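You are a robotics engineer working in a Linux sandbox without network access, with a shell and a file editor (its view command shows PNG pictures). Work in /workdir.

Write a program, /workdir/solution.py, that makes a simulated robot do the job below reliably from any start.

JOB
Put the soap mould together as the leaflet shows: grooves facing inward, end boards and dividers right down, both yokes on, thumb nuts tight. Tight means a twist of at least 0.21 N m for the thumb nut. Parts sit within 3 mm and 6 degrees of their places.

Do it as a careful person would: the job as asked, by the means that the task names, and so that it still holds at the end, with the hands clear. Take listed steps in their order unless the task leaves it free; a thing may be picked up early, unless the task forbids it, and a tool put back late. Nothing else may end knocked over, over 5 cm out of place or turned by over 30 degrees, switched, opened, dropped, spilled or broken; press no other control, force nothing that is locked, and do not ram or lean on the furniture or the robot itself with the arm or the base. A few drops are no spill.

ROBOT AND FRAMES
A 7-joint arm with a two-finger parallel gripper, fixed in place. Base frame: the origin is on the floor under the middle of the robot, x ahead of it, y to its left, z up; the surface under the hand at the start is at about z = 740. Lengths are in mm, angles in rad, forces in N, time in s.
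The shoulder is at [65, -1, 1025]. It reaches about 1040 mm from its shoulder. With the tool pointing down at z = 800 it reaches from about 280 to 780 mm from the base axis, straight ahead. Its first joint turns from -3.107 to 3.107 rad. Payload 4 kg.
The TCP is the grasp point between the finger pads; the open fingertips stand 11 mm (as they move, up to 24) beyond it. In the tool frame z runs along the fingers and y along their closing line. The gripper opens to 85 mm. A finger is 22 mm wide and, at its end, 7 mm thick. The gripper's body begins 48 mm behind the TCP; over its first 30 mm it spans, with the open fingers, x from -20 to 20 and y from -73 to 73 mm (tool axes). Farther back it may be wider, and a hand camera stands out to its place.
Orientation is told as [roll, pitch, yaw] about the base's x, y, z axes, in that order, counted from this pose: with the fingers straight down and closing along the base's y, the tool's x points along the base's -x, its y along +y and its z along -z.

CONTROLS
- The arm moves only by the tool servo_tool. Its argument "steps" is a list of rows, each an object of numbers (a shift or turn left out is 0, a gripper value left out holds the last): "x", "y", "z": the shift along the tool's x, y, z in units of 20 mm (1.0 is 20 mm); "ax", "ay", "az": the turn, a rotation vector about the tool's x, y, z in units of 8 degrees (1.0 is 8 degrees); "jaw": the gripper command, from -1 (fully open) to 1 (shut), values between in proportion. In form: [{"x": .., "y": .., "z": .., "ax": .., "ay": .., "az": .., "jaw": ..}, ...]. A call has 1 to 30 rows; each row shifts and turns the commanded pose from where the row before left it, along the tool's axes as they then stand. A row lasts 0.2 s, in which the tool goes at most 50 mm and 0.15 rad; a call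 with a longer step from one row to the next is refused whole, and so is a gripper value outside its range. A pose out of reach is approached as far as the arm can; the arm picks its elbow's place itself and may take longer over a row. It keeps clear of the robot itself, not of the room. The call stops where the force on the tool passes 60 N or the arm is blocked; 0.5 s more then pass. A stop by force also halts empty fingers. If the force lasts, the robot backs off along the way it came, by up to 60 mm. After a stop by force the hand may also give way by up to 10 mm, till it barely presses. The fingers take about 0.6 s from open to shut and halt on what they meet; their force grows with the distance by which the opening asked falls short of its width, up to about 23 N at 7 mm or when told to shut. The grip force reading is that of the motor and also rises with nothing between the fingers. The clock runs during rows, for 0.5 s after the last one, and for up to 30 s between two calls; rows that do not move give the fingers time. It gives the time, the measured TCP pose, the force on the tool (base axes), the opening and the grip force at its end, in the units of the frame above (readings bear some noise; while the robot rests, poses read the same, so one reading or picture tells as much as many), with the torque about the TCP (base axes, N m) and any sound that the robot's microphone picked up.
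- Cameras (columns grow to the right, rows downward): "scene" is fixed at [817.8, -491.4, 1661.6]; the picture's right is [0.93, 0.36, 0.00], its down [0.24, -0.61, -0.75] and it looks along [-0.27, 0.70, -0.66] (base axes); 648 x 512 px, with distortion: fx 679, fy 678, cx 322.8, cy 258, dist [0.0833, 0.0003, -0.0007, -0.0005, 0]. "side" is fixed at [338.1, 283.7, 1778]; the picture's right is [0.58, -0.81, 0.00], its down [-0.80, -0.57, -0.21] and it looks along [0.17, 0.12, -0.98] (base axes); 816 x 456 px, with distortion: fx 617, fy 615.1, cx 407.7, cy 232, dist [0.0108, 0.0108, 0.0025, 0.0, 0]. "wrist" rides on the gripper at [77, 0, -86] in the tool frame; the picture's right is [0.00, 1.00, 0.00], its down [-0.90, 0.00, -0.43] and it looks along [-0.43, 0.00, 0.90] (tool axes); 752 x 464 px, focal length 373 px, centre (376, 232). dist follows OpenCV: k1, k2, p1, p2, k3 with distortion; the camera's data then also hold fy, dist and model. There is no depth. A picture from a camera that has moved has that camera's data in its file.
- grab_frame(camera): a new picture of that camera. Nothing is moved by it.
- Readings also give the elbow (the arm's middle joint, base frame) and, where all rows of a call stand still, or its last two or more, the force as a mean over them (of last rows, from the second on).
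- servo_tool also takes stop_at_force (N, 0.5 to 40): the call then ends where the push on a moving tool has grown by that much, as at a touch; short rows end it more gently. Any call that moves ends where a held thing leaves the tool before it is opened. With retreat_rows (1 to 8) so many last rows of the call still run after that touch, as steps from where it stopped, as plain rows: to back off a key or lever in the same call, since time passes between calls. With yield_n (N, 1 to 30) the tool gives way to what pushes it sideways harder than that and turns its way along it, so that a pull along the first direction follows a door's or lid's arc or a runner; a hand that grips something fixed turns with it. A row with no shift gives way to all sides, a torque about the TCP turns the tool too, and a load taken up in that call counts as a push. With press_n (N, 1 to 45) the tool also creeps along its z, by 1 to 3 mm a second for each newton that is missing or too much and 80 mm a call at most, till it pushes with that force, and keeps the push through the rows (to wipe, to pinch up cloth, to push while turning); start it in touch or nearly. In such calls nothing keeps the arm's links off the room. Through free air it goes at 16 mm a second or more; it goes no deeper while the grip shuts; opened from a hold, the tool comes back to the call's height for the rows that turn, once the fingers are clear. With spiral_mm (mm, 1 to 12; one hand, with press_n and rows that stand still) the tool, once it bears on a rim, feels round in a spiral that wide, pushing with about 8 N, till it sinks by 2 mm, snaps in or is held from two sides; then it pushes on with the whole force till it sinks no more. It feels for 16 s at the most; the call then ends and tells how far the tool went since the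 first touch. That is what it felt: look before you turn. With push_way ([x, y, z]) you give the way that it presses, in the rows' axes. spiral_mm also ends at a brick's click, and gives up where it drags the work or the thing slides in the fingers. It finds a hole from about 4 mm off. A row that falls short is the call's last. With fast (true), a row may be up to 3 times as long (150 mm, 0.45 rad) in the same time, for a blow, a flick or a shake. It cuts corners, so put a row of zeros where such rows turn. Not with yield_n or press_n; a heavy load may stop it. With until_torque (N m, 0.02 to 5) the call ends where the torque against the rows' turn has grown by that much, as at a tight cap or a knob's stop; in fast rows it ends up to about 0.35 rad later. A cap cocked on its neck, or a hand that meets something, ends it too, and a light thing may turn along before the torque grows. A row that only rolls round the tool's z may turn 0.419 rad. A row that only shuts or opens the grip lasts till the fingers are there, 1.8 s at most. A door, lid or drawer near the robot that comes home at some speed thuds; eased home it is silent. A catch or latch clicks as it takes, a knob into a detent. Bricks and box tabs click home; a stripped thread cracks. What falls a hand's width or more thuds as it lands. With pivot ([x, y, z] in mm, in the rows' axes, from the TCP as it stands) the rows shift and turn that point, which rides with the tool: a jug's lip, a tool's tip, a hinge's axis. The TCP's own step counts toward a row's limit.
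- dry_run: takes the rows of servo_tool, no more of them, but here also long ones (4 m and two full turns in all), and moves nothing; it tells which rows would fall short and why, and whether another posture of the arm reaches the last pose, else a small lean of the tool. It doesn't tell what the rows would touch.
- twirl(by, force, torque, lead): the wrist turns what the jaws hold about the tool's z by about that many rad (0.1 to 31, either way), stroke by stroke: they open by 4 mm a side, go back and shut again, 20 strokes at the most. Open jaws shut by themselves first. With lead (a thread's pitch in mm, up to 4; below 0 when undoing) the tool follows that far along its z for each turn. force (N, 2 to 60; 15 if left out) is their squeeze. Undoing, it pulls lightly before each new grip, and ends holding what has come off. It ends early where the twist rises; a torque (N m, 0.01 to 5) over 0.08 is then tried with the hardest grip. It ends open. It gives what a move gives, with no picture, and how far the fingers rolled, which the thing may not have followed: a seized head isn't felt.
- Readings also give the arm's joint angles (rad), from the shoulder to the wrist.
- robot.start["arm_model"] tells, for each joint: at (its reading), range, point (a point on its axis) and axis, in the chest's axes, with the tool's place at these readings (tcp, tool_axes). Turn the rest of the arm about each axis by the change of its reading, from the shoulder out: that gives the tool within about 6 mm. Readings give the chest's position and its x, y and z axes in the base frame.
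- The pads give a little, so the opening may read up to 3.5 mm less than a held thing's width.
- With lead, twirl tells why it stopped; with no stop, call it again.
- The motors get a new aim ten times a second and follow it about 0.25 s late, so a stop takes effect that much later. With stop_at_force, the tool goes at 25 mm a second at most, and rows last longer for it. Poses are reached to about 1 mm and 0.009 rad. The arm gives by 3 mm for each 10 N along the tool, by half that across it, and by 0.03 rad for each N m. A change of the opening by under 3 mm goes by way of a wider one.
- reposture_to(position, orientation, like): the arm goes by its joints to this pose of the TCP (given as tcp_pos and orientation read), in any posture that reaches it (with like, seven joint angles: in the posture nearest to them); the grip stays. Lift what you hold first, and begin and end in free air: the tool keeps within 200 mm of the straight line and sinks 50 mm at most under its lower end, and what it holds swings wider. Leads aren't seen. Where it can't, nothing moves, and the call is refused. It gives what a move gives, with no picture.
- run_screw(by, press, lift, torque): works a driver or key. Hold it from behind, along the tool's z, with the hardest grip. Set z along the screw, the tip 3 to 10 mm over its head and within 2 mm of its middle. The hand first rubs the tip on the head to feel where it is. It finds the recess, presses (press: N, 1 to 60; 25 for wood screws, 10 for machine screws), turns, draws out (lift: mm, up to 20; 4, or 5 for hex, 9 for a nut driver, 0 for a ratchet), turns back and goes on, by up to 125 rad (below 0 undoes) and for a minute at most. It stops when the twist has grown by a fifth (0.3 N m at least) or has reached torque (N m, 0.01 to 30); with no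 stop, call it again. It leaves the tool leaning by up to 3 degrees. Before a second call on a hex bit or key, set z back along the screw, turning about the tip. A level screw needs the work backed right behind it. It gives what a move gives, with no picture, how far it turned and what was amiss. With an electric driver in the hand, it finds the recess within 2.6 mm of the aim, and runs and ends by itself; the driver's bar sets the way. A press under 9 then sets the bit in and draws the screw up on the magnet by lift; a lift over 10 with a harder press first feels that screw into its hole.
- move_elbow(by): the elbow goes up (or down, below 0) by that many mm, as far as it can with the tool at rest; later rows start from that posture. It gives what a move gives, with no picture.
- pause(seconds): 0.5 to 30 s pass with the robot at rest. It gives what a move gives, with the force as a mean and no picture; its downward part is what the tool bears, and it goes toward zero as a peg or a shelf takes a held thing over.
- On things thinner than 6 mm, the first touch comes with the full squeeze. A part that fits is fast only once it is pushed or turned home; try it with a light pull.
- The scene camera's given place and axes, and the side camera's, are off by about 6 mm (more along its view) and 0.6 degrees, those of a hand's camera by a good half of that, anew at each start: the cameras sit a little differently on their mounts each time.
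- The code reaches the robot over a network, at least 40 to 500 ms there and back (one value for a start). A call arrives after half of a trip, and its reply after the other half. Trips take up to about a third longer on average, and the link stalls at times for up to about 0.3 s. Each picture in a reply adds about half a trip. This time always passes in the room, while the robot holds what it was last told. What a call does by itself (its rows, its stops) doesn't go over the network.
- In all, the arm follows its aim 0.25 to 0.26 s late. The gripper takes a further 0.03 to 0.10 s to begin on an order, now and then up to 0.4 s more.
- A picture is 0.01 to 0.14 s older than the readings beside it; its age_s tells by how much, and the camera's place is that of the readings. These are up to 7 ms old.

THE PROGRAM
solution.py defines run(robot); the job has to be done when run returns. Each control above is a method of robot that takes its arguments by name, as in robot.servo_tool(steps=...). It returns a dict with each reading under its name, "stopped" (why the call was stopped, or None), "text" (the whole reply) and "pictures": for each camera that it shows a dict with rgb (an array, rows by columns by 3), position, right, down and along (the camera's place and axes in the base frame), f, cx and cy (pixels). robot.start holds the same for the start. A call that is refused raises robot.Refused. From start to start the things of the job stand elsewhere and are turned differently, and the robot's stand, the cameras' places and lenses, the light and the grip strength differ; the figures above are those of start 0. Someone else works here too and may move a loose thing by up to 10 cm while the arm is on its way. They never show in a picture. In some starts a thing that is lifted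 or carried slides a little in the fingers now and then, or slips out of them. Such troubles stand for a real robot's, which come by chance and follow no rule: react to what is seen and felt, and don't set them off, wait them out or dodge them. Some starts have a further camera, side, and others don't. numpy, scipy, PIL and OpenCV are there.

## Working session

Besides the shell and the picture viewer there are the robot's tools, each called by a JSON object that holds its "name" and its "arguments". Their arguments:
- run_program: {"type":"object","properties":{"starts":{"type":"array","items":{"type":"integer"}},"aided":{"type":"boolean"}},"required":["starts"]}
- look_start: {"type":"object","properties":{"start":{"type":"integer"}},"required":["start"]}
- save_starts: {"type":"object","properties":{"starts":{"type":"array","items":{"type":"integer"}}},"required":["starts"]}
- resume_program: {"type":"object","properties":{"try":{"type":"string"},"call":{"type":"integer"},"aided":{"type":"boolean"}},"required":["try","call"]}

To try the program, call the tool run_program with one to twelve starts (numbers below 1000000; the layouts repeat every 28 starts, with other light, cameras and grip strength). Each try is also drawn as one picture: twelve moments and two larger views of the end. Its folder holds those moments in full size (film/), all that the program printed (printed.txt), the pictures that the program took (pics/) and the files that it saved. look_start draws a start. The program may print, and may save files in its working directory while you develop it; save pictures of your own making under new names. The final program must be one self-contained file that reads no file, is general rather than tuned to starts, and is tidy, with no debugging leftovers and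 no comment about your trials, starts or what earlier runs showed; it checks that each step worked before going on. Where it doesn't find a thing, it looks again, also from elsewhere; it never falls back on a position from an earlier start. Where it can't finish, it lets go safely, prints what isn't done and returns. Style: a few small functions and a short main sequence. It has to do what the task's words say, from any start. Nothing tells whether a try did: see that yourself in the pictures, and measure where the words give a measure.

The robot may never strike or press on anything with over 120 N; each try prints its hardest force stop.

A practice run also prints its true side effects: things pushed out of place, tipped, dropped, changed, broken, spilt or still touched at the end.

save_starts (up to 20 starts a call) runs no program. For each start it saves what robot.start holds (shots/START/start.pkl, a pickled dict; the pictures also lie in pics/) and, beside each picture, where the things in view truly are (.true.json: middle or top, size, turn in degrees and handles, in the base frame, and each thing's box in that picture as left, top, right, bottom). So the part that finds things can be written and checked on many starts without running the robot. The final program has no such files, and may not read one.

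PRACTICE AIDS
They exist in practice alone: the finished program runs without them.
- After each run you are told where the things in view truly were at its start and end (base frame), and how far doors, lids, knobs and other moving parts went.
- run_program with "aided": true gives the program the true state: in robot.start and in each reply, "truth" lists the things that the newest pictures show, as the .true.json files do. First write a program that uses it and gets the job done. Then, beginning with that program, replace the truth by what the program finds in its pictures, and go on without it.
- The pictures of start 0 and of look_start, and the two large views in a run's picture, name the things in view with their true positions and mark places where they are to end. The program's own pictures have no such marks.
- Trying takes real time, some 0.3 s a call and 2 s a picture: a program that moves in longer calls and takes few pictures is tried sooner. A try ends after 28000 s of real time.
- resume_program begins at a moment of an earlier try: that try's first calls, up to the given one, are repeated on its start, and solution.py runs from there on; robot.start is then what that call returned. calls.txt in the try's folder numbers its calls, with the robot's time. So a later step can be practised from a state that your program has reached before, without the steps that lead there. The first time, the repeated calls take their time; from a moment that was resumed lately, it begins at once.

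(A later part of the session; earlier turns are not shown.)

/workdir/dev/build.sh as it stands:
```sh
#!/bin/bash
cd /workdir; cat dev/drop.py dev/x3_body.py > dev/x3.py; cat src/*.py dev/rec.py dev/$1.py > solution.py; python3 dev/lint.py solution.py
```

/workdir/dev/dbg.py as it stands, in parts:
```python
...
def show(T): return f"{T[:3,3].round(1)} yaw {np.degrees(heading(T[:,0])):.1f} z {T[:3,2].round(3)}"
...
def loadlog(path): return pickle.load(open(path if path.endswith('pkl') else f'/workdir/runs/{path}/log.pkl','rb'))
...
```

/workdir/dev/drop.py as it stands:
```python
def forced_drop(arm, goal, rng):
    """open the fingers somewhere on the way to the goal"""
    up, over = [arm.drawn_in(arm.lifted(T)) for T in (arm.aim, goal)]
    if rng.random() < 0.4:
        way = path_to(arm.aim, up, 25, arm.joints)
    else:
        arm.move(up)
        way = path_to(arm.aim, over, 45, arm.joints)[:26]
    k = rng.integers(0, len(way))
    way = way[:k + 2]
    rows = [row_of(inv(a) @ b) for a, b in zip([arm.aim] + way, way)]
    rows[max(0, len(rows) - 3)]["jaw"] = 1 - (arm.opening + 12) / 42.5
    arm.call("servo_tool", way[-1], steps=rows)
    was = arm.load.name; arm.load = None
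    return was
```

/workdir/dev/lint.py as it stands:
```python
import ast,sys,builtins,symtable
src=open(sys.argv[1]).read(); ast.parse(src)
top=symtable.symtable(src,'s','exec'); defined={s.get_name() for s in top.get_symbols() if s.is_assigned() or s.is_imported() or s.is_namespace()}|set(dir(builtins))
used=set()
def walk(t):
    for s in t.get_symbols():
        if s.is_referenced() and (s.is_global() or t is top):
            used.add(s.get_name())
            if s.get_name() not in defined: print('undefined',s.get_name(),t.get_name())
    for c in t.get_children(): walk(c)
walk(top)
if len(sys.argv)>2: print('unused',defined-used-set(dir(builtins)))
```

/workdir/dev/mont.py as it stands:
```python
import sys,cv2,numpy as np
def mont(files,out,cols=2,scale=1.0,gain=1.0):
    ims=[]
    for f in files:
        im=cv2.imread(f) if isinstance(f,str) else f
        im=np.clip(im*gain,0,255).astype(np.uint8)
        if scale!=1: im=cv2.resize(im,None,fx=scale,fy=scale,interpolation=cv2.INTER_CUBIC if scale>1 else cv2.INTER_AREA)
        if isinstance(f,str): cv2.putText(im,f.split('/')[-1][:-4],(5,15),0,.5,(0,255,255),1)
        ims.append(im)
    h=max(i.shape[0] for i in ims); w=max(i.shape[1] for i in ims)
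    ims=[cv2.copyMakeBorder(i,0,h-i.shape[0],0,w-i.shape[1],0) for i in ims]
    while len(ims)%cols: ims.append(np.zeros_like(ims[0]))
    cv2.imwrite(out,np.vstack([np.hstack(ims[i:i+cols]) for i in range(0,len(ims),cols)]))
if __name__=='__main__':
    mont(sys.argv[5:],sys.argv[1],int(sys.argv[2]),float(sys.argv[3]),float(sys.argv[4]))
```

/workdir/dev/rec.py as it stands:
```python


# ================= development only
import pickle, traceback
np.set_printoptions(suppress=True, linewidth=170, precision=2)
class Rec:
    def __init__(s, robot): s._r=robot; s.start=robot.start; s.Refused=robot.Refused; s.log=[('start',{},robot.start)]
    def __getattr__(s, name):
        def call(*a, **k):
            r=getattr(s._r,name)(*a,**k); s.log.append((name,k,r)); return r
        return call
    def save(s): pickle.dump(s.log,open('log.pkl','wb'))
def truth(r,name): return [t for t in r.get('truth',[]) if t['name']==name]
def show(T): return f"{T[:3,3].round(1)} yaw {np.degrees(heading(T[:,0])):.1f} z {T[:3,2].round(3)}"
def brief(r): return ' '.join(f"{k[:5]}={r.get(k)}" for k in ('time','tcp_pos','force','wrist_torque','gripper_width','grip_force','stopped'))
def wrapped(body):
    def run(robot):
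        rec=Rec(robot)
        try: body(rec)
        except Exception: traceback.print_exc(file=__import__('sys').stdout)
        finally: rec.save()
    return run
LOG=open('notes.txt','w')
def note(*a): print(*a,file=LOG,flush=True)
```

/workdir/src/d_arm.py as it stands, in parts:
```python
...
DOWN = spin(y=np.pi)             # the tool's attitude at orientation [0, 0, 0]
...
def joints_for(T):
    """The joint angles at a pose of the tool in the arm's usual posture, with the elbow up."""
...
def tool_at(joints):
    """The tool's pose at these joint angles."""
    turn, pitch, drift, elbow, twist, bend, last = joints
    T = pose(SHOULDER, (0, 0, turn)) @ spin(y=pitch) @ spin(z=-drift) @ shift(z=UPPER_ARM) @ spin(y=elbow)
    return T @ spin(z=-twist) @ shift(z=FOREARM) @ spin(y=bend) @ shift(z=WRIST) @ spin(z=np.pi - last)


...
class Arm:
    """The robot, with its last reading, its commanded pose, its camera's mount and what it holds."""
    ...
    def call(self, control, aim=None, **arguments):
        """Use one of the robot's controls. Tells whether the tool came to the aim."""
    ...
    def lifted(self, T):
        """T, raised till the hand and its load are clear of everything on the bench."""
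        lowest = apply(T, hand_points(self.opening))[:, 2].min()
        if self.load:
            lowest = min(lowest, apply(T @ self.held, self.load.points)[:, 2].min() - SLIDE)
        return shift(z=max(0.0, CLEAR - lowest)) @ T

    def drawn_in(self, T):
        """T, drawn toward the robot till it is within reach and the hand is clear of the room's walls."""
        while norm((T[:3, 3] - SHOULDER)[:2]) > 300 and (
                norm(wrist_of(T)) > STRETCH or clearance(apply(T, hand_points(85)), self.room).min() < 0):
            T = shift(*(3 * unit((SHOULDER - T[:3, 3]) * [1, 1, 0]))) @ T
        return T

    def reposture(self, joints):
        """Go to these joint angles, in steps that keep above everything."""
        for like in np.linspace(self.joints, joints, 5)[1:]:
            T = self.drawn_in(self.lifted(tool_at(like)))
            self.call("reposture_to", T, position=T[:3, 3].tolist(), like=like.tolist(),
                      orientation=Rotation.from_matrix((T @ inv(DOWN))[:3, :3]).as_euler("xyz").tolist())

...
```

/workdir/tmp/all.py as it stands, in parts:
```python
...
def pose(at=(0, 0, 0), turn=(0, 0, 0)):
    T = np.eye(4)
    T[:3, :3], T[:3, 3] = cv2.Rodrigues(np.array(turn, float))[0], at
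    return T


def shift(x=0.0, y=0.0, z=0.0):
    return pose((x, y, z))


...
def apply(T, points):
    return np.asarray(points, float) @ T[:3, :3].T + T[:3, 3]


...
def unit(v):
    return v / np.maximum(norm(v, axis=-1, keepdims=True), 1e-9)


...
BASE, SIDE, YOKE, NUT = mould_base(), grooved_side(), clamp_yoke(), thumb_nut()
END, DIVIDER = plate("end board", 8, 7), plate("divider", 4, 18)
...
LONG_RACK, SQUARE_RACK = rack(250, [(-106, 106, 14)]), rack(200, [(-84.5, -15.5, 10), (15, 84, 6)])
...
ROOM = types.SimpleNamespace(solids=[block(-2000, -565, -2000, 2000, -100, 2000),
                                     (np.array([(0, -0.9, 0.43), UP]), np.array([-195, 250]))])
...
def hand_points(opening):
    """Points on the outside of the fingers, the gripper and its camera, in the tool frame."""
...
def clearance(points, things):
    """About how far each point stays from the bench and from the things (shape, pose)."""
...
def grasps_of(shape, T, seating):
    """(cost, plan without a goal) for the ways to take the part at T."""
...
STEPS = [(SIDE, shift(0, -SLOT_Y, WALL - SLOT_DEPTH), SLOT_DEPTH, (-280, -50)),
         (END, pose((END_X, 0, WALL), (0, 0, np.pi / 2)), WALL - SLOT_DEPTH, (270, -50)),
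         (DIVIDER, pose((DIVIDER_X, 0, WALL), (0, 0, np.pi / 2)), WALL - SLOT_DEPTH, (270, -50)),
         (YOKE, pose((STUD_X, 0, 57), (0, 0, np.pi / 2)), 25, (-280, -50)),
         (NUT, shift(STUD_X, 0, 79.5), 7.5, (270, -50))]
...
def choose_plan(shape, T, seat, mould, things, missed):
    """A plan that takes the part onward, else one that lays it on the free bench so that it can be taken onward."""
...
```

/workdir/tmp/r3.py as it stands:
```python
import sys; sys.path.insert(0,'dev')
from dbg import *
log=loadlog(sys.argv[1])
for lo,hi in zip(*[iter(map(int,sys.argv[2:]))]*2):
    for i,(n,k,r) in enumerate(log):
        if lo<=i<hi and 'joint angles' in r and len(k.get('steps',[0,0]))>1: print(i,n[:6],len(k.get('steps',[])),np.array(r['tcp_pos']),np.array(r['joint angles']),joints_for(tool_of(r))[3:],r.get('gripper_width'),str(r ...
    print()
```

```bash
cd /workdir; grep -v -e '^spot' -e '^rack' -e '  hold' -e gripped -e '  hover' -e twirl runs/035_start108/notes.txt | cut -c1-170 | sed -n '18,75p'; echo; tail -8 runs/035_start113/notes.txt | cut -c1-330
```

```text
  seated [-0.32  0.19 -0.53] [ 2.77 -0.79  0.49] 0.52
examined divider [ 343.9 -664.5  798.6] yaw 45.2 z [ 0.05 -0.03  1.  ] 0.6851717725145678
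  plan [ 4.89 -0.   -2.19] [-0.3   0.   -0.96] 4.0 [-21.5  -0.   55. ] yaw -90.0 z [-0.  0.  1.] 144
TROUBLE the divider slipped out of the fingers 159 time=423.8 tcp_p=[354.5, -641.3, 967.4] force=[0.9, -0.7, -0.1] wrist=[0.01, 0.0, -0.03] gripp=85.1 grip_=0.0 stopp=Non
base again [-0.21 -0.05 -0.  ] [ 0.    0.   -0.01] 0.85
strays divider 172 [('[ 306.2 -626.8  754.3] yaw -135.3 z [-0.7   0.71 -0.  ]', 0.8), ('[ 306.2 -626.8  754.3] yaw -135.3 z [-0.7   0.71  0.  ]', 0.8), ('[ 306.2 -626.8  
  plan [ -0.    18.22 -20.61] [ 0.   -0.7  -0.72] 67.0 [  -0.  -160.    24.5] yaw 90.0 z [0. 0. 1.] 172
  lowered (0, 0) True [-0.12  0.77 -0.13] [0.7, 0.6, 0.3]
TROUBLE reposture_to was refused: it found no way there; nothing moved 199 time=557.5 tcp_p=[297.5, -618.6, 804.2] force=[-0.2, 0.0, -0.5] wrist=[0.01, 0.02, 0.02] gripp=
base again [-0.14 -0.02 -0.  ] [ 0.    0.   -0.07] 0.84
strays divider 214 [('[ 305.9 -626.5  754. ] yaw -135.3 z [-0.7   0.71 -0.01]', 0.76), ('[ 305.9 -626.5  754.1] yaw -135.3 z [-0.7   0.71 -0.01]', 0.76), ('[ 305.9 -626.5
  plan [ -0.    18.22 -20.61] [ 0.   -0.7  -0.72] 67.0 [  -0.  -160.    24.5] yaw 90.0 z [-0.  0.  1.] 214
  lowered (0, 0) True [ 1.45 -0.91 -1.06] [-0.9, 0.8, 7.6]
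TROUBLE reposture_to was refused: it found no way there; nothing moved 241 time=697.7 tcp_p=[297.8, -620.6, 796.9] force=[-0.2, 0.1, -0.9] wrist=[-0.04, 0.04, 0.0] gripp=
base again [-0.08  0.01 -0.  ] [ 0.    0.   -0.04] 0.85
strays divider 256 [('[ 305.8 -627.5  754.5] yaw 44.7 z [-0.7   0.71  0.  ]', 0.78), ('[ 305.8 -627.5  754.5] yaw 44.7 z [-0.7   0.71  0.  ]', 0.78), ('[ 302.6 -624.2  74
  plan [  0.   -18.22 -20.61] [-0.    0.7  -0.72] 67.0 [  -0.  -160.    24.5] yaw -90.0 z [-0. -0.  1.] 256
  lowered (0, 0) False [  0.13 -19.61  -6.08] [0.6, 0.0, 1.2]
  lowered (0, 1) False [ -0.54 -19.65  -1.74] [-0.1, 1.0, 3.2]
  lowered (0, -1) False [ -0.66 -17.04  -8.93] [-0.5, -0.5, 1.3]
  lowered (1, 0) False [  1.24 -10.47  -9.  ] [-0.3, 1.2, -0.7]
  lowered (-1, 0) False [-0.76 -4.4  -3.85] [0.2, -0.1, -0.4]
  lowered (1, 1) True [ 0.88 -0.53 -1.59] [0.7, -0.4, 8.3]
TROUBLE reposture_to was refused: it found no way there; nothing moved 320 time=919.0 tcp_p=[298.4, -617.5, 799.5] force=[-0.8, -0.2, 0.1] wrist=[0.0, -0.03, 0.0] gripp=8
base again [-0.11 -0.01 -0.  ] [ 0.   -0.   -0.04] 0.83
strays divider 335 [('[ 308.5 -627.5  758.1] yaw -134.8 z [ 0.71 -0.7   0.08]', 0.83), ('[ 308.5 -627.5  758.1] yaw -134.8 z [ 0.71 -0.7   0.08]', 0.83), ('[ 308.5 -627.5
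  plan [  0.   -15.56 -27.5 ] [-0.  1. -0.] 67.0 [ -26.6 -153.   -28.5] yaw 75.2 z [-0.97  0.26 -0.  ] 335
  lowered (0, 0) True [ 0.16 -0.17  0.67] [0.9, 0.6, 1.6]
base again [-0.17 -0.06 -0.  ] [-0.    0.   -0.05] 0.86
strays divider 369 [('[ 428.6 -265.5  742.4] yaw 120.3 z [0.86 0.5  0.01]', 0.86), ('[ 428.6 -265.5  742.4] yaw -59.7 z [0.86 0.5  0.01]', 0.86), ('[ 428.6 -265.5  742.4]
  plan [ -0.    18.76 -22.88] [ 0.   -0.83 -0.56] 67.0 [  -0.  -160.    24.5] yaw 120.0 z [ 0. -0.  1.] 369
  lowered (0, 0) True [-0.5   0.43 -1.25] [0.5, 1.2, 1.9]
base again [ 0.02  0.   -0.  ] [ 0.   0.  -0.1] 0.82
strays divider 405 [('[ 557.7 -249.6  832.8] yaw -45.1 z [ 0.37  0.06 -0.93]', 0.84), ('[ 540.6 -253.5  877.4] yaw -45.5 z [-0.38 -0.05  0.92]', 0.79), ('[ 553.4 -253.8  
strays divider 411 [('[ 403.4 -278.5  795.5] yaw -14.9 z [ 0. -0.  1.]', 0.67), ('[ 403.3 -278.5  795.5] yaw 165.1 z [ 0. -0.  1.]', 0.67), ('[ 403.3 -278.5  795.5] yaw 1
  plan [ 0.   -0.   -1.45] [-0.  0. -1.] 4.0 [-21.5  -0.   55. ] yaw 90.0 z [ 0. -0.  1.] 411
  lowered (0, 0) True [0.66 0.94 0.21] [-0.2, 0.7, 0.1]
  seated [-0.83 -1.12 -0.11] [-0.7   0.36 -0.17] 0.57
examined divider [ 383.6 -610.9  781.9] yaw 41.4 z [ 0.06 -0.03  1.  ] 0.31529139077142115
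examined divider [ 301.4 -620.5  787.6] yaw 44.9 z [0.03 0.08 1.  ] 0.2150211058004338
examined divider [ 216.5 -611.7  782. ] yaw 134.6 z [-0.01  0.01  1.  ] 0.28315023531645
examined divider [ 252.9 -644.8  791.1] yaw 134.6 z [0.08 0.02 1.  ] 0.3382405166547035
examined divider [ 276.1 -623.7  806.8] yaw 44.4 z [-0.04  0.01  1.  ] 0.258295979279776
examined divider [ 616.1 -386.3  786.3] yaw 44.5 z [-0.04 -0.    1.  ] 0.27121797952766485
examined divider [ 679.5 -247.3  773.4] yaw 45.1 z [ 0.06 -0.03  1.  ] 0.4089399032215366
examined divider [ 438.9 -376.6  773.2] yaw 45.0 z [-0.07  0.09  0.99] 0.4388270585518134
strays divider 492 [('[ 304.  -627.8  754.4] yaw -134.4 z [-0.71  0.7  -0.  ]', 0.79), ('[ 304.  -627.8  754.4] yaw -134.4 z [-0.71  0.7  -0.  ]', 0.79), ('[ 304.  -627.8
strays divider 498 [('[ 304.2 -627.6  754.8] yaw 45.5 z [-0.71  0.7   0.01]', 0.84), ('[ 304.2 -627.6  754.8] yaw -134.5 z [-0.71  0.7   0.01]', 0.84), ('[ 304.2 -627.6  
  plan [  0.   -18.22 -20.61] [-0.    0.7  -0.72] 67.0 [  -0.  -160.    24.5] yaw -90.0 z [-0. -0.  1.] 498
  lowered (0, 0) True [-0.64  1.26  0.06] [-0.9, -1.3, 0.5]
TROUBLE reposture_to was refused: it found no way there; nothing moved 526 time=1603.7 tcp_p=[295.0, -621.0, 804.1] force=[-0.1, 0.5, 0.2] wrist=[0.0, 0.0, 0.03] gripp=84
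base again [-0.24 -0.12  0.  ] [ 0.    0.   -0.03] 0.86
strays divider 540 [('[ 303.2 -627.6  754.7] yaw -134.2 z [-0.72  0.7   0.01]', 0.85), ('[ 303.2 -627.6  754.7] yaw -134.2 z [-0.72  0.7   0.01]', 0.85), ('[ 303.2 -627.6
  plan [ -0.    18.22 -20.61] [ 0.   -0.7  -0.72] 67.0 [  -0.  -160.    24.5] yaw 90.0 z [-0.  0.  1.] 540
TROUBLE the divider slipped out of the fingers 558 time=1719.1 tcp_p=[248.0, -684.3, 968.6] force=[1.1, 0.4, 0.1] wrist=[0.02, 0.0, 0.01] gripp=85.1 grip_=0.0 stopp=None
base again [-0.08  0.08 -0.  ] [0.   0.   0.08] 0.77
strays divider 574 [('[ 259.  -729.3  742.7] yaw -169.3 z [-0.19  0.98  0.01]', 0.74), ('[ 326.9 -673.3  752.8] yaw 44.6 z [ 0.7  -0.71  0.08]', 0.46), ('[ 288.2 -634.3  
  plan [ -0.    18.04 -25.5 ] [ 0.   -0.96 -0.3 ] 67.0 [ -20.8 -177.9  -28.5] yaw -49.3 z [-0.76 -0.65  0.  ] 574

examined clamp yoke [517.2 475.7 764.2] yaw 142.4 z [-0.12  0.04  0.99] 0.7630384992468366
rack [('[656.3 347.7 752. ] yaw -87.0 z [0. 0. 1.]', np.float64(0.7714936873810889))]
  plan [-0.    0.   11.37] [ 0. -0. -1.] 22.0 [90.  0. 57.] yaw -90.0 z [0. 0. 1.] 390
  hover [517.  476.2 763.4] yaw 142.5 z [-0.12  0.04  0.99] 0.7999717401692541
  gripped False time=1077.8 tcp_p=[516.3, 476.5, 774.6] force=[0.7, -0.1, -0.5] wrist=[-0.04, -0.01, -0.02] gripp=22.0 grip_=23.7 stopp=None
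TROUBLE the clamp yoke slipped out of the fingers 403 time=1087.5 tcp_p=[510.7, 478.3, 959.5] force=[0.2, 0.3, 0.2] wrist=[0.01, 0.01, -0.01] gripp=85.1 grip_=0.2 stopp=None
base again [-0.07  0.03 -0.  ] [-0.   -0.   -0.09] 0.84
strays clamp yoke 415 [('[549.8 504.6 747.5] yaw 131.5 z [ 0.   -0.15 -0.99]', 0.71), ('[549.8 504.6 747.5] yaw -48.5 z [-0.   -0.15 -0.99]', 0.71), ('[549.8 504.6 747.5] yaw 131.5 z [-0.   -0.15 -0.99]', 0.71)]
```

View /workdir/runs/035_start113/film.png

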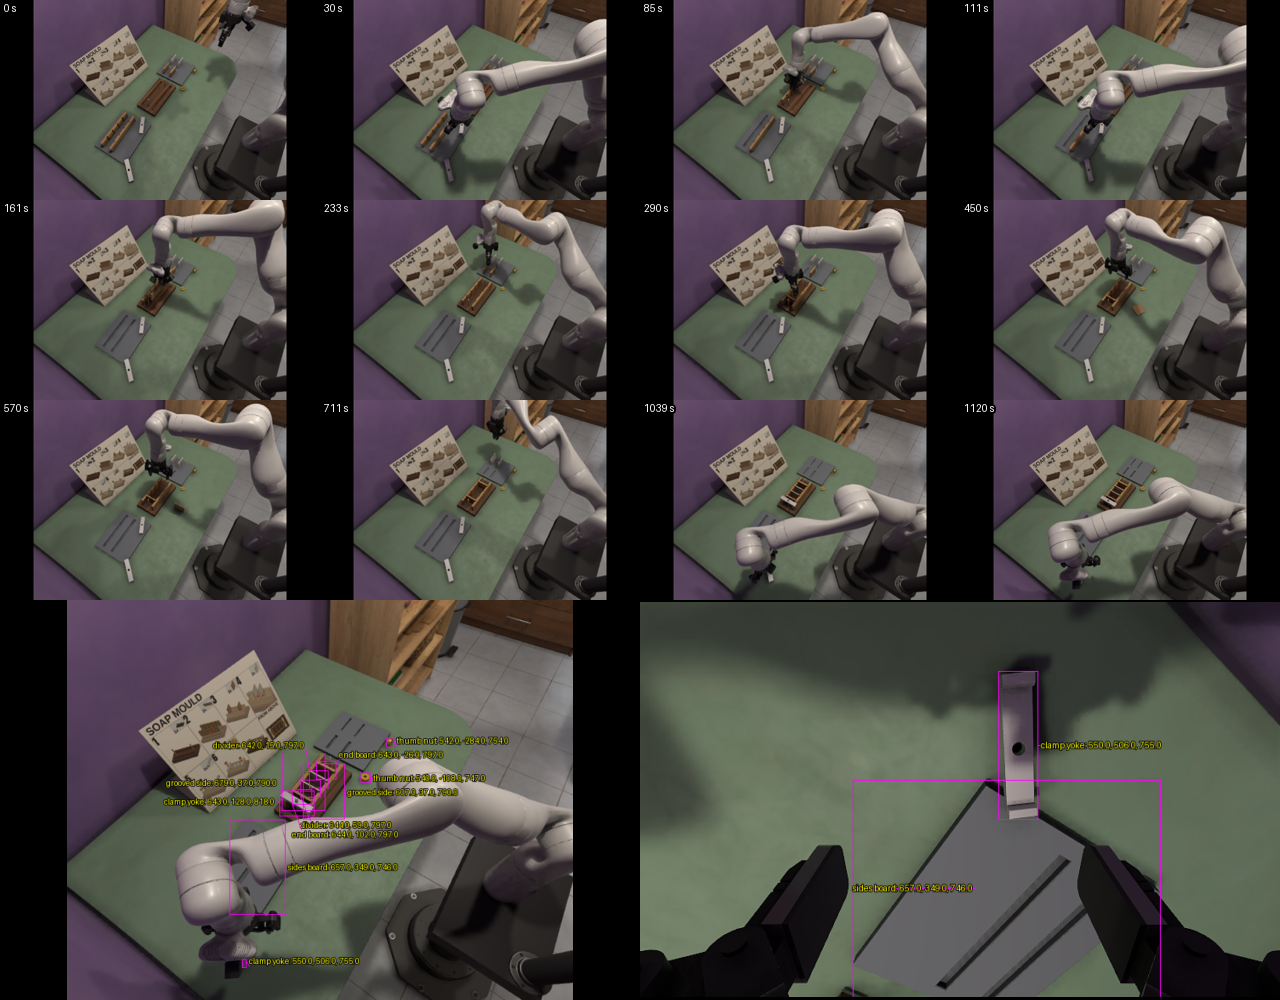

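```bash
cd /workdir; head -3 runs/035_start113/notes.txt; grep '^rack' runs/035_start113/notes.txt; cat > tmp/p6.py <<'E'
import sys; sys.path.insert(0,'dev')
from dbg import *
B=pose((643,37.5,770),(0,0,np.radians(-90)))
z=unit(np.array([0,-.15,-.99])); x=np.array([np.cos(2.295),np.sin(2.295),0]); x[2]=-(x@z)/z[2]; x=unit(x)
T=np.eye(4); T[:3,:3]=np.c_[x,np.cross(z,x),z]; T[:3,3]=549.8,504.6,747.5
things=[(BASE,B),(ROOM,B),(LONG_RACK,pose((656.3,347.7,752),(0,0,np.radians(-87))))]
print(show(T),show(inv(B)@T))
O=sorted(grasps_of(YOKE,T,False),key=lambda o:o[0]); print(len(O))
for c,p in O[:40]:
    tool=p.start@p.grasp; P=apply(tool,hand_points(p.width+p.play))
    print(round(c,1),p.grasp[:3,3],tool[:3,2],p.play,[clearance(P,t).min().round(1) for t in ([],things[1:2],things[2:])])
E
python3 tmp/p6.py
```

```text
base first [648.6  36.7 776.2] yaw 89.9 z [-0.  0.  1.] 0.9035402770650625
base [642.7  37.1 771.4] yaw -90.2 z [0. 0. 1.] 0.9061095372817989
spot grooved side [0.8, 0.74, 0.42, 0.41, 0.32]
rack [('[656.  347.7 752. ] yaw -86.9 z [-0.  0.  1.]', np.float64(0.4992916005114632))]
rack [('[656.1 347.6 752. ] yaw -87.0 z [-0.  0.  1.]', np.float64(0.6283952718753675))]
rack [('[ 656.7 -228.4  752. ] yaw -90.1 z [-0. -0.  1.]', np.float64(0.6190738269000541))]
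rack [('[ 657.  -228.3  752. ] yaw -90.2 z [-0. -0.  1.]', np.float64(0.6526892865282743))]
rack [('[ 655.9 -228.7  752. ] yaw -90.2 z [-0.  0.  1.]', np.float64(0.6740656305636747))]
rack [('[ 656.9 -228.3  752. ] yaw -90.0 z [-0. -0.  1.]', np.float64(0.6881301555956842))]
rack [('[ 656.8 -228.6  752. ] yaw -89.7 z [0. 0. 1.]', np.float64(0.7043323583539748))]
rack [('[655.9 347.4 752. ] yaw -87.0 z [0. 0. 1.]', np.float64(0.7332662491425149))]
rack [('[656.3 347.7 752. ] yaw -87.0 z [0. 0. 1.]', np.float64(0.7714936873810889))]
[549.8 504.6 747.5] yaw 131.5 z [ 0.   -0.15 -0.99] [-467.1  -93.2  -22.5] yaw -138.5 z [ 0.15 -0.   -0.99]
0
```

```bash
cd /workdir; python3 tmp/r3.py 035_start108 172 200 214 242; grep -n -i refus runs/035_start108/calls.txt | head
```

```text
172 repost 0 [ 233.6 -742.7  889.9] [-1.23  1.04 -0.04  0.74  0.39  1.09  0.81] [0.75 0.35 1.08 0.82] 85.1  
173 repost 0 [ 190.2 -794.1  906.6] [-1.3   0.94 -0.06  1.09  0.76  0.59  0.21] [1.09 0.69 0.57 0.24] 85.1  
174 repost 0 [ 223.9 -762.2  900. ] [-1.36  0.83 -0.04  1.44  1.07  0.09 -0.35] [ 1.44  0.92  0.07 -0.21] 85.1  
175 repost 0 [ 293.3 -613.6  871.1] [-1.41  0.72 -0.    1.79  1.43 -0.43 -0.96] [ 1.79  1.43 -0.43 -0.96] 85.1  
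176 servo_ 6 [ 292.8 -612.9  810.9] [-1.38  0.84  0.04  1.81  1.16 -0.5  -0.68] [ 1.81  1.15 -0.47 -0.65] 85.1  
179 servo_ 7 [ 305.1 -625.4  795.4] [-1.37  0.89  0.03  1.75  1.17 -0.47 -0.7 ] [ 1.75  1.17 -0.45 -0.69] 79.4  
180 servo_ 13 [ 322.  -642.9  770.7] [-1.34  0.97  0.02  1.67  1.15 -0.46 -0.7 ] [ 1.67  1.14 -0.44 -0.68] 79.4  
182 servo_ 7 [ 321.5 -643.6  792.1] [-1.36  0.92  0.    1.67  1.22 -0.42 -0.77] [ 1.67  1.21 -0.42 -0.76] 66.3  
183 servo_ 7 [ 321.  -642.9  905.2] [-1.34  0.71  0.03  1.64  1.77 -0.42 -1.38] [ 1.64 -1.35  0.4   1.75] 66.3  
184 repost 0 [ 265.9 -712.   936.2] [-1.36  0.71 -0.    1.64  0.96 -0.2  -0.56] [ 1.64  0.95 -0.2  -0.55] 66.3  
185 repost 0 [ 208.9 -702.8  915.8] [-1.36  0.69 -0.01  1.64  0.6   0.01 -0.19] [ 1.64  0.67  0.01 -0.27] 66.3  
186 repost 0 [ 235.2 -653.9  917.2] [-1.29  0.64  0.11  1.61 -0.6   0.33  0.96] [ 1.61 -0.4   0.3   0.8 ] 66.3  
187 repost 0 [ 321.2 -641.8  906.2] [-1.37  0.71 -0.01  1.65 -1.39  0.4   1.8 ] [ 1.65 -1.4   0.4   1.8 ] 66.3  
188 servo_ 7 [ 322.6 -644.7  811. ] [-1.38  0.89 -0.04  1.68 -1.9   0.4   2.36] [ 1.68  1.25 -0.43 -0.8 ] 66.3  
189 servo_ 2 [ 322.1 -644.   811.6] [-1.38  0.89 -0.04  1.68 -1.9   0.4   2.37] [ 1.68  1.25 -0.43 -0.8 ] 66.3  
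191 servo_ 7 [ 322.1 -641.5  782.8] [-1.36  0.94 -0.01  1.69 -2.04  0.44  2.49] [ 1.69  1.11 -0.44 -0.66] 66.3  
192 servo_ 2 [ 320.6 -641.2  782.8] [-1.36  0.94 -0.    1.69 -2.04  0.45  2.5 ] [ 1.69  1.1  -0.45 -0.65] 66.3  
193 servo_ 2 [ 321.2 -641.8  782.6] [-1.38  0.94 -0.02  1.68 -2.    0.43  2.45] [ 1.68  1.15 -0.44 -0.7 ] 66.3  
194 servo_ 8 [ 320.7 -642.5  775.2] [-1.37  0.96 -0.01  1.68 -2.02  0.44  2.47] [ 1.68  1.13 -0.45 -0.68] 66.3  
195 servo_ 7 [ 321.1 -642.5  772.8] [-1.36  0.96  0.    1.68 -2.03  0.45  2.49] [ 1.68  1.1  -0.45 -0.65] 66.3 stopped in row 6: the force on 
197 servo_ 7 [ 297.4 -618.6  804.5] [-1.39  0.87  0.02  1.79 -2.    0.48  2.48] [ 1.79  1.14 -0.47 -0.65] 72.5  
199 servo_ 6 [ 297.5 -618.1  872.9] [-1.45  0.73 -0.07  1.77 -1.68  0.39  2.16] [ 1.77  1.45 -0.43 -0.99] 85.1  

214 repost 0 [ 216.1 -739.8  887.6] [-1.23  1.03  0.04  0.76  0.3   1.09  0.84] [0.76 0.34 1.09 0.83] 85.1  
215 repost 0 [ 169.  -788.8  901.8] [-1.28  0.93  0.03  1.11  0.65  0.57  0.27] [1.11 0.7  0.58 0.24] 85.1  
216 repost 0 [ 208.4 -759.4  895.6] [-1.34  0.82  0.02  1.46  1.    0.07 -0.31] [ 1.46  1.17  0.08 -0.46] 85.1  
217 repost 0 [ 292.  -612.8  870.8] [-1.41  0.72 -0.    1.8   1.37 -0.43 -0.89] [ 1.81  1.36 -0.43 -0.89] 85.1  
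218 servo_ 6 [ 293.7 -612.7  810.1] [-1.38  0.85  0.04  1.82  1.12 -0.51 -0.64] [ 1.82  1.11 -0.48 -0.61] 85.1  
221 servo_ 7 [ 304.3 -625.2  795.3] [-1.36  0.89  0.04  1.76  1.1  -0.5  -0.63] [ 1.77  1.08 -0.47 -0.59] 79.2  
222 servo_ 13 [ 322.  -642.8  771.8] [-1.33  0.97  0.04  1.68  1.07 -0.48 -0.63] [ 1.68  1.06 -0.45 -0.6 ] 79.2  
224 servo_ 7 [ 321.6 -642.8  792.2] [-1.35  0.93  0.01  1.69  1.15 -0.45 -0.7 ] [ 1.69  1.14 -0.44 -0.69] 66.1  
225 servo_ 7 [ 321.3 -642.2  905.8] [-1.36  0.71  0.    1.66  1.69 -0.41 -1.29] [ 1.66 -1.45  0.4   1.85] 66.1  
226 repost 0 [ 260.5 -707.   929.7] [-1.38  0.71 -0.02  1.66  0.87 -0.2  -0.45] [ 1.66  0.89 -0.21 -0.48] 66.1  
227 repost 0 [ 207.9 -694.2  916.6] [-1.37  0.68 -0.01  1.65  0.13  0.04  0.28] [ 1.65 -0.01  0.04  0.42] 66.1  
228 repost 0 [ 237.1 -646.7  915.9] [-1.32  0.63  0.07  1.62 -0.56  0.32  0.94] [ 1.62 -0.43  0.3   0.83] 66.1  
229 repost 0 [ 320.1 -641.5  906. ] [-1.36  0.71  0.01  1.67 -1.47  0.41  1.88] [ 1.66 -1.46  0.41  1.87] 66.1  
230 servo_ 7 [ 321.  -639.3  810.6] [-1.36  0.89 -0.    1.71 -1.96  0.43  2.41] [ 1.7   1.18 -0.43 -0.73] 66.1  
231 servo_ 2 [ 321.3 -639.3  811. ] [-1.36  0.88 -0.    1.71 -1.96  0.43  2.41] [ 1.71  1.18 -0.43 -0.73] 66.1  
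233 servo_ 7 [ 320.8 -642.4  782.9] [-1.34  0.95  0.04  1.69 -2.04  0.48  2.48] [ 1.69  1.09 -0.46 -0.63] 66.1  
234 servo_ 2 [ 320.9 -642.5  784. ] [-1.34  0.94  0.04  1.69 -2.04  0.48  2.48] [ 1.69  1.09 -0.45 -0.63] 66.1  
235 servo_ 9 [ 321.2 -643.5  776.8] [-1.33  0.96  0.05  1.69 -2.05  0.49  2.49] [ 1.68  1.08 -0.46 -0.62] 66.1  
236 servo_ 7 [ 319.9 -643.6  775.4] [-1.33  0.96  0.05  1.69 -2.05  0.49  2.49] [ 1.69  1.07 -0.46 -0.61] 66.1 stopped in row 4: the force on 
237 servo_ 7 [ 321.  -644.2  772. ] [-1.32  0.97  0.07  1.69 -2.08  0.51  2.51] [ 1.68  1.06 -0.47 -0.59] 66.1  
239 servo_ 8 [ 297.7 -620.6  797. ] [-1.34  0.89  0.09  1.79 -2.04  0.54  2.5 ] [ 1.79  1.08 -0.49 -0.58] 72.5  
241 servo_ 6 [ 296.8 -619.9  869.9] [-1.4   0.73  0.    1.78 -1.75  0.44  2.22] [ 1.78  1.39 -0.43 -0.92] 85.4  
```

```bash
cd /workdir; head -2 runs/035_start108/notes.txt; cat > tmp/p7.py <<'E'
import sys; sys.path.insert(0,'dev')
from dbg import *
import types
B=pose((517.2,-392.4,770.5),(0,0,np.radians(-135)))
log=loadlog('035_start108'); r=log[183][2]
arm=Arm(types.SimpleNamespace(start=r)); arm.room=[(ROOM,B)]
z=unit(np.array([-.7,.71,0])); x=np.array([np.cos(np.radians(-135.3)),np.sin(np.radians(-135.3)),0]); x=unit(x-z*(x@z))
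T=np.eye(4); T[:3,:3]=np.c_[x,np.cross(z,x),z]; T[:3,3]=306.2,-626.8,754.3
p=choose_plan(DIVIDER,T,B@STEPS[2][1],B,[(BASE,B),(ROOM,B),(SQUARE_RACK,pose((340,-590,752),(0,0,np.radians(-135))))],[])
print(p.grasp[:3,3],show(inv(B)@p.goal))
arm.load=DIVIDER; arm.held=inv(p.grasp)
above=arm.drawn_in(arm.lifted(shift(z=50)@p.goal@p.grasp)); print(above[:3,3],joints_for(above),arm.joints)
for like in np.linspace(arm.joints,joints_for(above),5):
    A=tool_at(like); T=arm.drawn_in(arm.lifted(A)); print(like,A[:3,3],T[:3,3],T[:3,2],joints_for(T))
E
python3 tmp/p7.py; python3 tmp/r3.py 035_start108 540 560
```

```text
base first [ 519.9 -390.5  772.9] yaw 45.1 z [ 0. -0.  1.] 0.8757455007962136
base [ 517.1 -392.3  770.5] yaw -135.1 z [0. 0. 1.] 0.8698428559647571
[ -0.    18.22 -20.61] [  -0.  -160.    24.5] yaw 90.0 z [ 0. -0.  1.]
[ 416.95 -266.38  919.39] [-0.22  0.72  0.    1.53  0.64  1.41  0.72] [-1.337, 0.71, 0.033, 1.637, 1.772, -0.421, -1.381]
[-1.34  0.71  0.03  1.64  1.77 -0.42 -1.38] [ 320.21 -642.55  905.47] [ 320.21 -642.55  905.76] [ 0.5  -0.5  -0.71] [-1.36  0.71  0.    1.64 -1.35  0.4   1.75]
[-1.06  0.71  0.02  1.61  1.49  0.04 -0.85] [ 394.98 -648.33  916.11] [ 394.98 -648.33  921.49] [ 0.3  -0.66 -0.69] [-1.07  0.7   0.    1.61  1.26  0.05 -0.62]
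[-0.78  0.72  0.02  1.58  1.21  0.49 -0.33] [ 439.4  -579.56  913.  ] [ 439.4  -579.56  933.34] [ 0.06 -0.7  -0.71] [-0.79  0.69  0.    1.57  1.14  0.52 -0.24]
[-0.5   0.72  0.01  1.56  0.92  0.95  0.2 ] [ 447.9  -444.48  905.26] [ 447.9  -444.48  934.61] [-0.21 -0.63 -0.75] [-0.5   0.68  0.    1.53  0.89  1.    0.26]
[-0.22  0.72  0.    1.53  0.64  1.41  0.72] [ 416.95 -266.38  919.39] [ 416.95 -266.38  919.39] [-0.49 -0.49 -0.72] [-0.22  0.72  0.    1.53  0.64  1.41  0.72]
540 repost 0 [ 193.7 -744.7  895.1] [-1.23  1.03  0.09  0.76  0.29  1.09  0.82] [0.76 0.39 1.1  0.78] 84.9  
541 repost 0 [ 141.8 -798.8  916. ] [-1.29  0.92  0.07  1.11  0.69  0.57  0.21] [1.11 0.78 0.59 0.16] 84.9  
542 repost 0 [ 193.  -772.6  907.2] [-1.35  0.82  0.04  1.44  1.03  0.06 -0.34] [ 1.44  1.22  0.08 -0.51] 84.9  
543 repost 0 [ 290.6 -614.6  871.2] [-1.41  0.72  0.01  1.77  1.5  -0.44 -1.  ] [ 1.78  1.49 -0.43 -1.  ] 84.9  
544 servo_ 6 [ 290.  -614.2  811.3] [-1.4   0.84  0.03  1.79  1.24 -0.49 -0.73] [ 1.79  1.23 -0.47 -0.71] 84.9  
547 servo_ 7 [ 302.3 -625.8  795.4] [-1.37  0.89  0.03  1.74  1.21 -0.47 -0.71] [ 1.74  1.2  -0.45 -0.69] 79.0  
548 servo_ 2 [ 301.3 -626.6  796.7] [-1.38  0.89  0.03  1.74  1.21 -0.47 -0.72] [ 1.74  1.2  -0.45 -0.69] 79.0  
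549 servo_ 2 [ 301.4 -626.4  796.6] [-1.38  0.89  0.03  1.74  1.21 -0.47 -0.72] [ 1.74  1.21 -0.45 -0.7 ] 79.0  
550 servo_ 13 [ 320.  -642.5  771.4] [-1.35  0.96  0.02  1.66  1.18 -0.45 -0.71] [ 1.66  1.17 -0.44 -0.69] 79.0  
552 servo_ 7 [ 318.2 -643.2  792.1] [-1.37  0.93 -0.    1.66  1.27 -0.44 -0.79] [ 1.66  1.26 -0.44 -0.78] 66.4  
553 servo_ 7 [ 318.  -642.8  904.3] [-1.33  0.71  0.06  1.63  1.77 -0.46 -1.36] [ 1.63 -1.33  0.43  1.76] 66.4  
554 repost 0 [ 262.  -717.4  940.4] [-1.36  0.71  0.02  1.63  1.01 -0.23 -0.58] [ 1.63  0.97 -0.22 -0.54] 0.0 the held thing left the tool;  
556 servo_ 7 [ 247.8 -684.2  968.8] [-1.4   0.6  -0.01  1.73  1.03 -0.22 -0.59] [ 1.74  1.02 -0.23 -0.58] 72.2  
558 repost 0 [ 273.8 -702.5  964.1] [-1.24  0.65 -0.01  1.54  0.76  0.18 -0.79] [ 1.55  0.75  0.17 -0.78] 85.1  
559 repost 0 [ 333.4 -659.4  949. ] [-1.06  0.7   0.02  1.36  0.48  0.56 -0.99] [ 1.36  0.51  0.57 -1.01] 85.1  
```

```bash
cd /workdir; cat > dev/x7.py <<'E'
def run(robot):
    arm = Arm(robot)
    q0=np.array([-1.337, 0.71, 0.033, 1.637, 1.772, -0.421, -1.381]); q1=np.array([-0.22,0.72,0,1.53,0.64,1.41,0.72])
    def rep(like, up=0):
        T=shift(z=up)@tool_at(like)
        try:
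            arm.call("reposture_to", T, position=T[:3, 3].tolist(), like=like.tolist(), orientation=Rotation.from_matrix((T @ inv(DOWN))[:3, :3]).as_euler("xyz").tolist())
            return "ok %s %.1f"%(np.array(arm.joints), arm.reading["time"])
        except Trouble as e: return "NO"
    arm.reposture(q0); print(arm.joints)
    for s,up in ((0.25,5),(0.25,0),(0.25,40),(0.1,0),(0.18,0),(0.33,10),(0.5,20),(1,0)):
        print(s,up,rep(q0+s*(q1-q0),up))
        if norm(arm.joints-q0)>0.05:
            a=rep(q0); print("   back",a)
            if a=="NO": arm.reposture(q0)
run = wrapped(run)
E
bash dev/build.sh x7 | grep -v ' top$'
```

```text
(no output)
```

{"name": "run_program", "arguments": {"starts": [108], "aided": true}}

```text
start 108: the program ran to its end; ended at 66 s after 20 calls; force stops 0; side effects: none; picture: runs/036_start108/film.png
truly, at the start (base frame, mm): grooved side middle [733.0, -198.0, 771.0], turned -135.0 degrees; end board middle [375.0, -555.0, 771.0], turned -135.0 degrees; divider middle [305.0, -626.0, 771.0], turned -135.0 degrees; clamp yoke middle [721.0, -38.0, 751.0], turned -161.0 degrees; grooved side middle [771.0, -237.0, 771.0], turned 45.0 degrees; end board middle [414.0, -594.0, 771.0], turned -135.0 degrees; divider middle [344.0, -665.0, 771.0], turned -135.0 degrees; clamp yoke middle [584.0, -140.0, 748.0], turned -95.0 degrees; thumb nut middle [347.0, -474.0, 759.0], turned 52.0 degrees; thumb nut middle [191.0, -542.0, 747.0], turned 134.0 degrees; dividers board middle [340.0, -590.0, 746.0], turned -135.0 degrees
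truly, at the end (base frame, mm): grooved side middle [733.0, -198.0, 771.0], turned -135.0 degrees; end board middle [375.0, -555.0, 771.0], turned -135.0 degrees; divider middle [305.0, -626.0, 771.0], turned -135.0 degrees; clamp yoke middle [721.0, -38.0, 751.0], turned -161.0 degrees; grooved side middle [771.0, -237.0, 771.0], turned 45.0 degrees; end board middle [414.0, -594.0, 771.0], turned -135.0 degrees; divider middle [344.0, -665.0, 771.0], turned -135.0 degrees; clamp yoke middle [584.0, -140.0, 748.0], turned -95.0 degrees; thumb nut middle [347.0, -474.0, 759.0], turned 52.0 degrees; thumb nut middle [191.0, -542.0, 747.0], turned 134.0 degrees; dividers board middle [340.0, -590.0, 746.0], turned -135.0 degrees; mould base middle [517.0, -392.0, 791.0], turned -135.0 degrees
[-1.311, 0.709, 0.073, 1.635, 1.759, -0.443, -1.382]
0.25 5 ok [-1.11  0.7  -0.06  1.61  1.42  0.08 -0.76] 12.5
   back ok [-1.31  0.71  0.08  1.64  1.74 -0.45 -1.36] 15.6
0.25 0 ok [-1.05  0.71  0.04  1.61  1.57  0.02 -0.94] 18.4
   back ok [-1.3   0.71  0.09  1.64  1.73 -0.45 -1.35] 21.0
0.25 40 ok [-1.33  0.69 -0.41  1.56  1.31  0.28 -0.51] 24.6
   back ok [-1.31  0.71  0.07  1.64  1.76 -0.44 -1.39] 28.2
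0.1 0 ok [-1.21  0.71  0.05  1.63  1.63 -0.26 -1.15] 30.0
   back ok [-1.3   0.71  0.09  1.64  1.73 -0.45 -1.36] 31.7
0.18 0 ok [-1.12  0.71  0.05  1.62  1.6  -0.11 -1.04] 33.9
   back ok [-1.31  0.71  0.07  1.64  1.74 -0.44 -1.36] 36.1
0.33 10 ok [-0.99  0.7  -0.01  1.59  1.3   0.2  -0.58] 39.6
   back ok [-1.3   0.71  0.1   1.64  1.74 -0.46 -1.37] 43.1
0.5 20 ok [-0.81  0.68 -0.03  1.57  1.16  0.53 -0.26] 47.4
   back ok [-1.31  0.71  0.09  1.64  1.74 -0.45 -1.37] 51.8
1 0 ok [-0.22  0.72  0.    1.53  0.64  1.41  0.72] 59.0
   back ok [-1.31  0.71  0.07  1.64  1.74 -0.45 -1.36] 66.2
```

```bash
cd /workdir; sed -i 's/    arm.reposture(q0); print(arm.joints)/    print(arm.joints, arm.opening, arm.tool[:3,3]); q0=np.array(arm.joints)/; s/except Trouble as e: return "NO"/except Trouble as e: print(e); return "NO"/' dev/x7.py; bash dev/build.sh x7 | grep -v ' top$'; sed -n 180,190p runs/035_start108/calls.txt
```

```text
180 514.3 s servo_tool
181 516.2 s servo_tool
182 518.5 s servo_tool
183 520.9 s servo_tool
184 525.1 s reposture_to
185 528.5 s reposture_to
186 533.0 s reposture_to
187 536.8 s reposture_to
188 539.1 s servo_tool
189 540.5 s servo_tool
190 540.9 s grab_frame
```

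{"name": "resume_program", "arguments": {"try": "035_start108", "call": 183, "aided": true}}

```text
start 108: the program ran to its end; ended at 528 s after 13 calls; force stops 0; side effects: mould divider0 is still touched; picture: runs/037_start108/film.png
truly, at the start (base frame, mm): grooved side middle [733.0, -198.0, 771.0], turned -135.0 degrees; end board middle [375.0, -555.0, 771.0], turned -135.0 degrees; divider middle [305.0, -626.0, 771.0], turned -135.0 degrees; clamp yoke middle [721.0, -38.0, 751.0], turned -161.0 degrees; grooved side middle [771.0, -237.0, 771.0], turned 45.0 degrees; end board middle [414.0, -594.0, 771.0], turned -135.0 degrees; divider middle [344.0, -665.0, 771.0], turned -135.0 degrees; clamp yoke middle [584.0, -140.0, 748.0], turned -95.0 degrees; thumb nut middle [347.0, -474.0, 759.0], turned 52.0 degrees; thumb nut middle [191.0, -542.0, 747.0], turned 134.0 degrees; dividers board middle [340.0, -590.0, 746.0], turned -135.0 degrees
truly, at the end (base frame, mm): grooved side middle [491.0, -367.0, 790.0], turned -135.0 degrees; end board middle [562.0, -347.0, 797.0], turned -45.0 degrees; divider middle [302.0, -625.0, 906.0], turned -137.0 degrees; clamp yoke middle [721.0, -38.0, 751.0], turned -161.0 degrees; grooved side middle [543.0, -418.0, 790.0], turned 45.0 degrees; end board middle [472.0, -438.0, 797.0], turned -45.0 degrees; divider middle [359.0, -681.0, 754.0], turned -137.0 degrees; clamp yoke middle [584.0, -140.0, 748.0], turned -95.0 degrees; thumb nut middle [348.0, -472.0, 759.0], turned 52.0 degrees; thumb nut middle [191.0, -542.0, 747.0], turned 134.0 degrees; dividers board middle [339.0, -588.0, 746.0], turned -136.0 degrees; mould base middle [517.0, -392.0, 791.0], turned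 -135.0 degrees
[-1.333, 0.712, 0.04, 1.632, 1.784, -0.428, -1.396] 66.4 [ 321.1 -642.9  904.8]
reposture_to was refused: it found no way there; nothing moved
0.25 5 NO
reposture_to was refused: it found no way there; nothing moved
0.25 0 NO
reposture_to was refused: it found no way there; nothing moved
0.25 40 NO
0.1 0 ok [-1.22  0.71  0.04  1.62  1.69 -0.25 -1.21] 516.5
   back ok [-1.3   0.71  0.09  1.63  1.77 -0.45 -1.4 ] 518.3
0.18 0 ok [-1.11  0.71  0.07  1.61  1.57 -0.12 -1.02] 520.6
   back ok [-1.31  0.71  0.07  1.64  1.75 -0.45 -1.38] 522.8
reposture_to was refused: it found no way there; nothing moved
0.33 10 NO
   back ok [-1.31  0.71  0.07  1.64  1.75 -0.45 -1.38] 524.4
reposture_to was refused: it found no way there; nothing moved
0.5 20 NO
   back ok [-1.31  0.71  0.07  1.64  1.75 -0.45 -1.38] 526.1
reposture_to was refused: it found no way there; nothing moved
1 0 NO
   back ok [-1.31  0.71  0.07  1.64  1.75 -0.45 -1.38] 527.7
```

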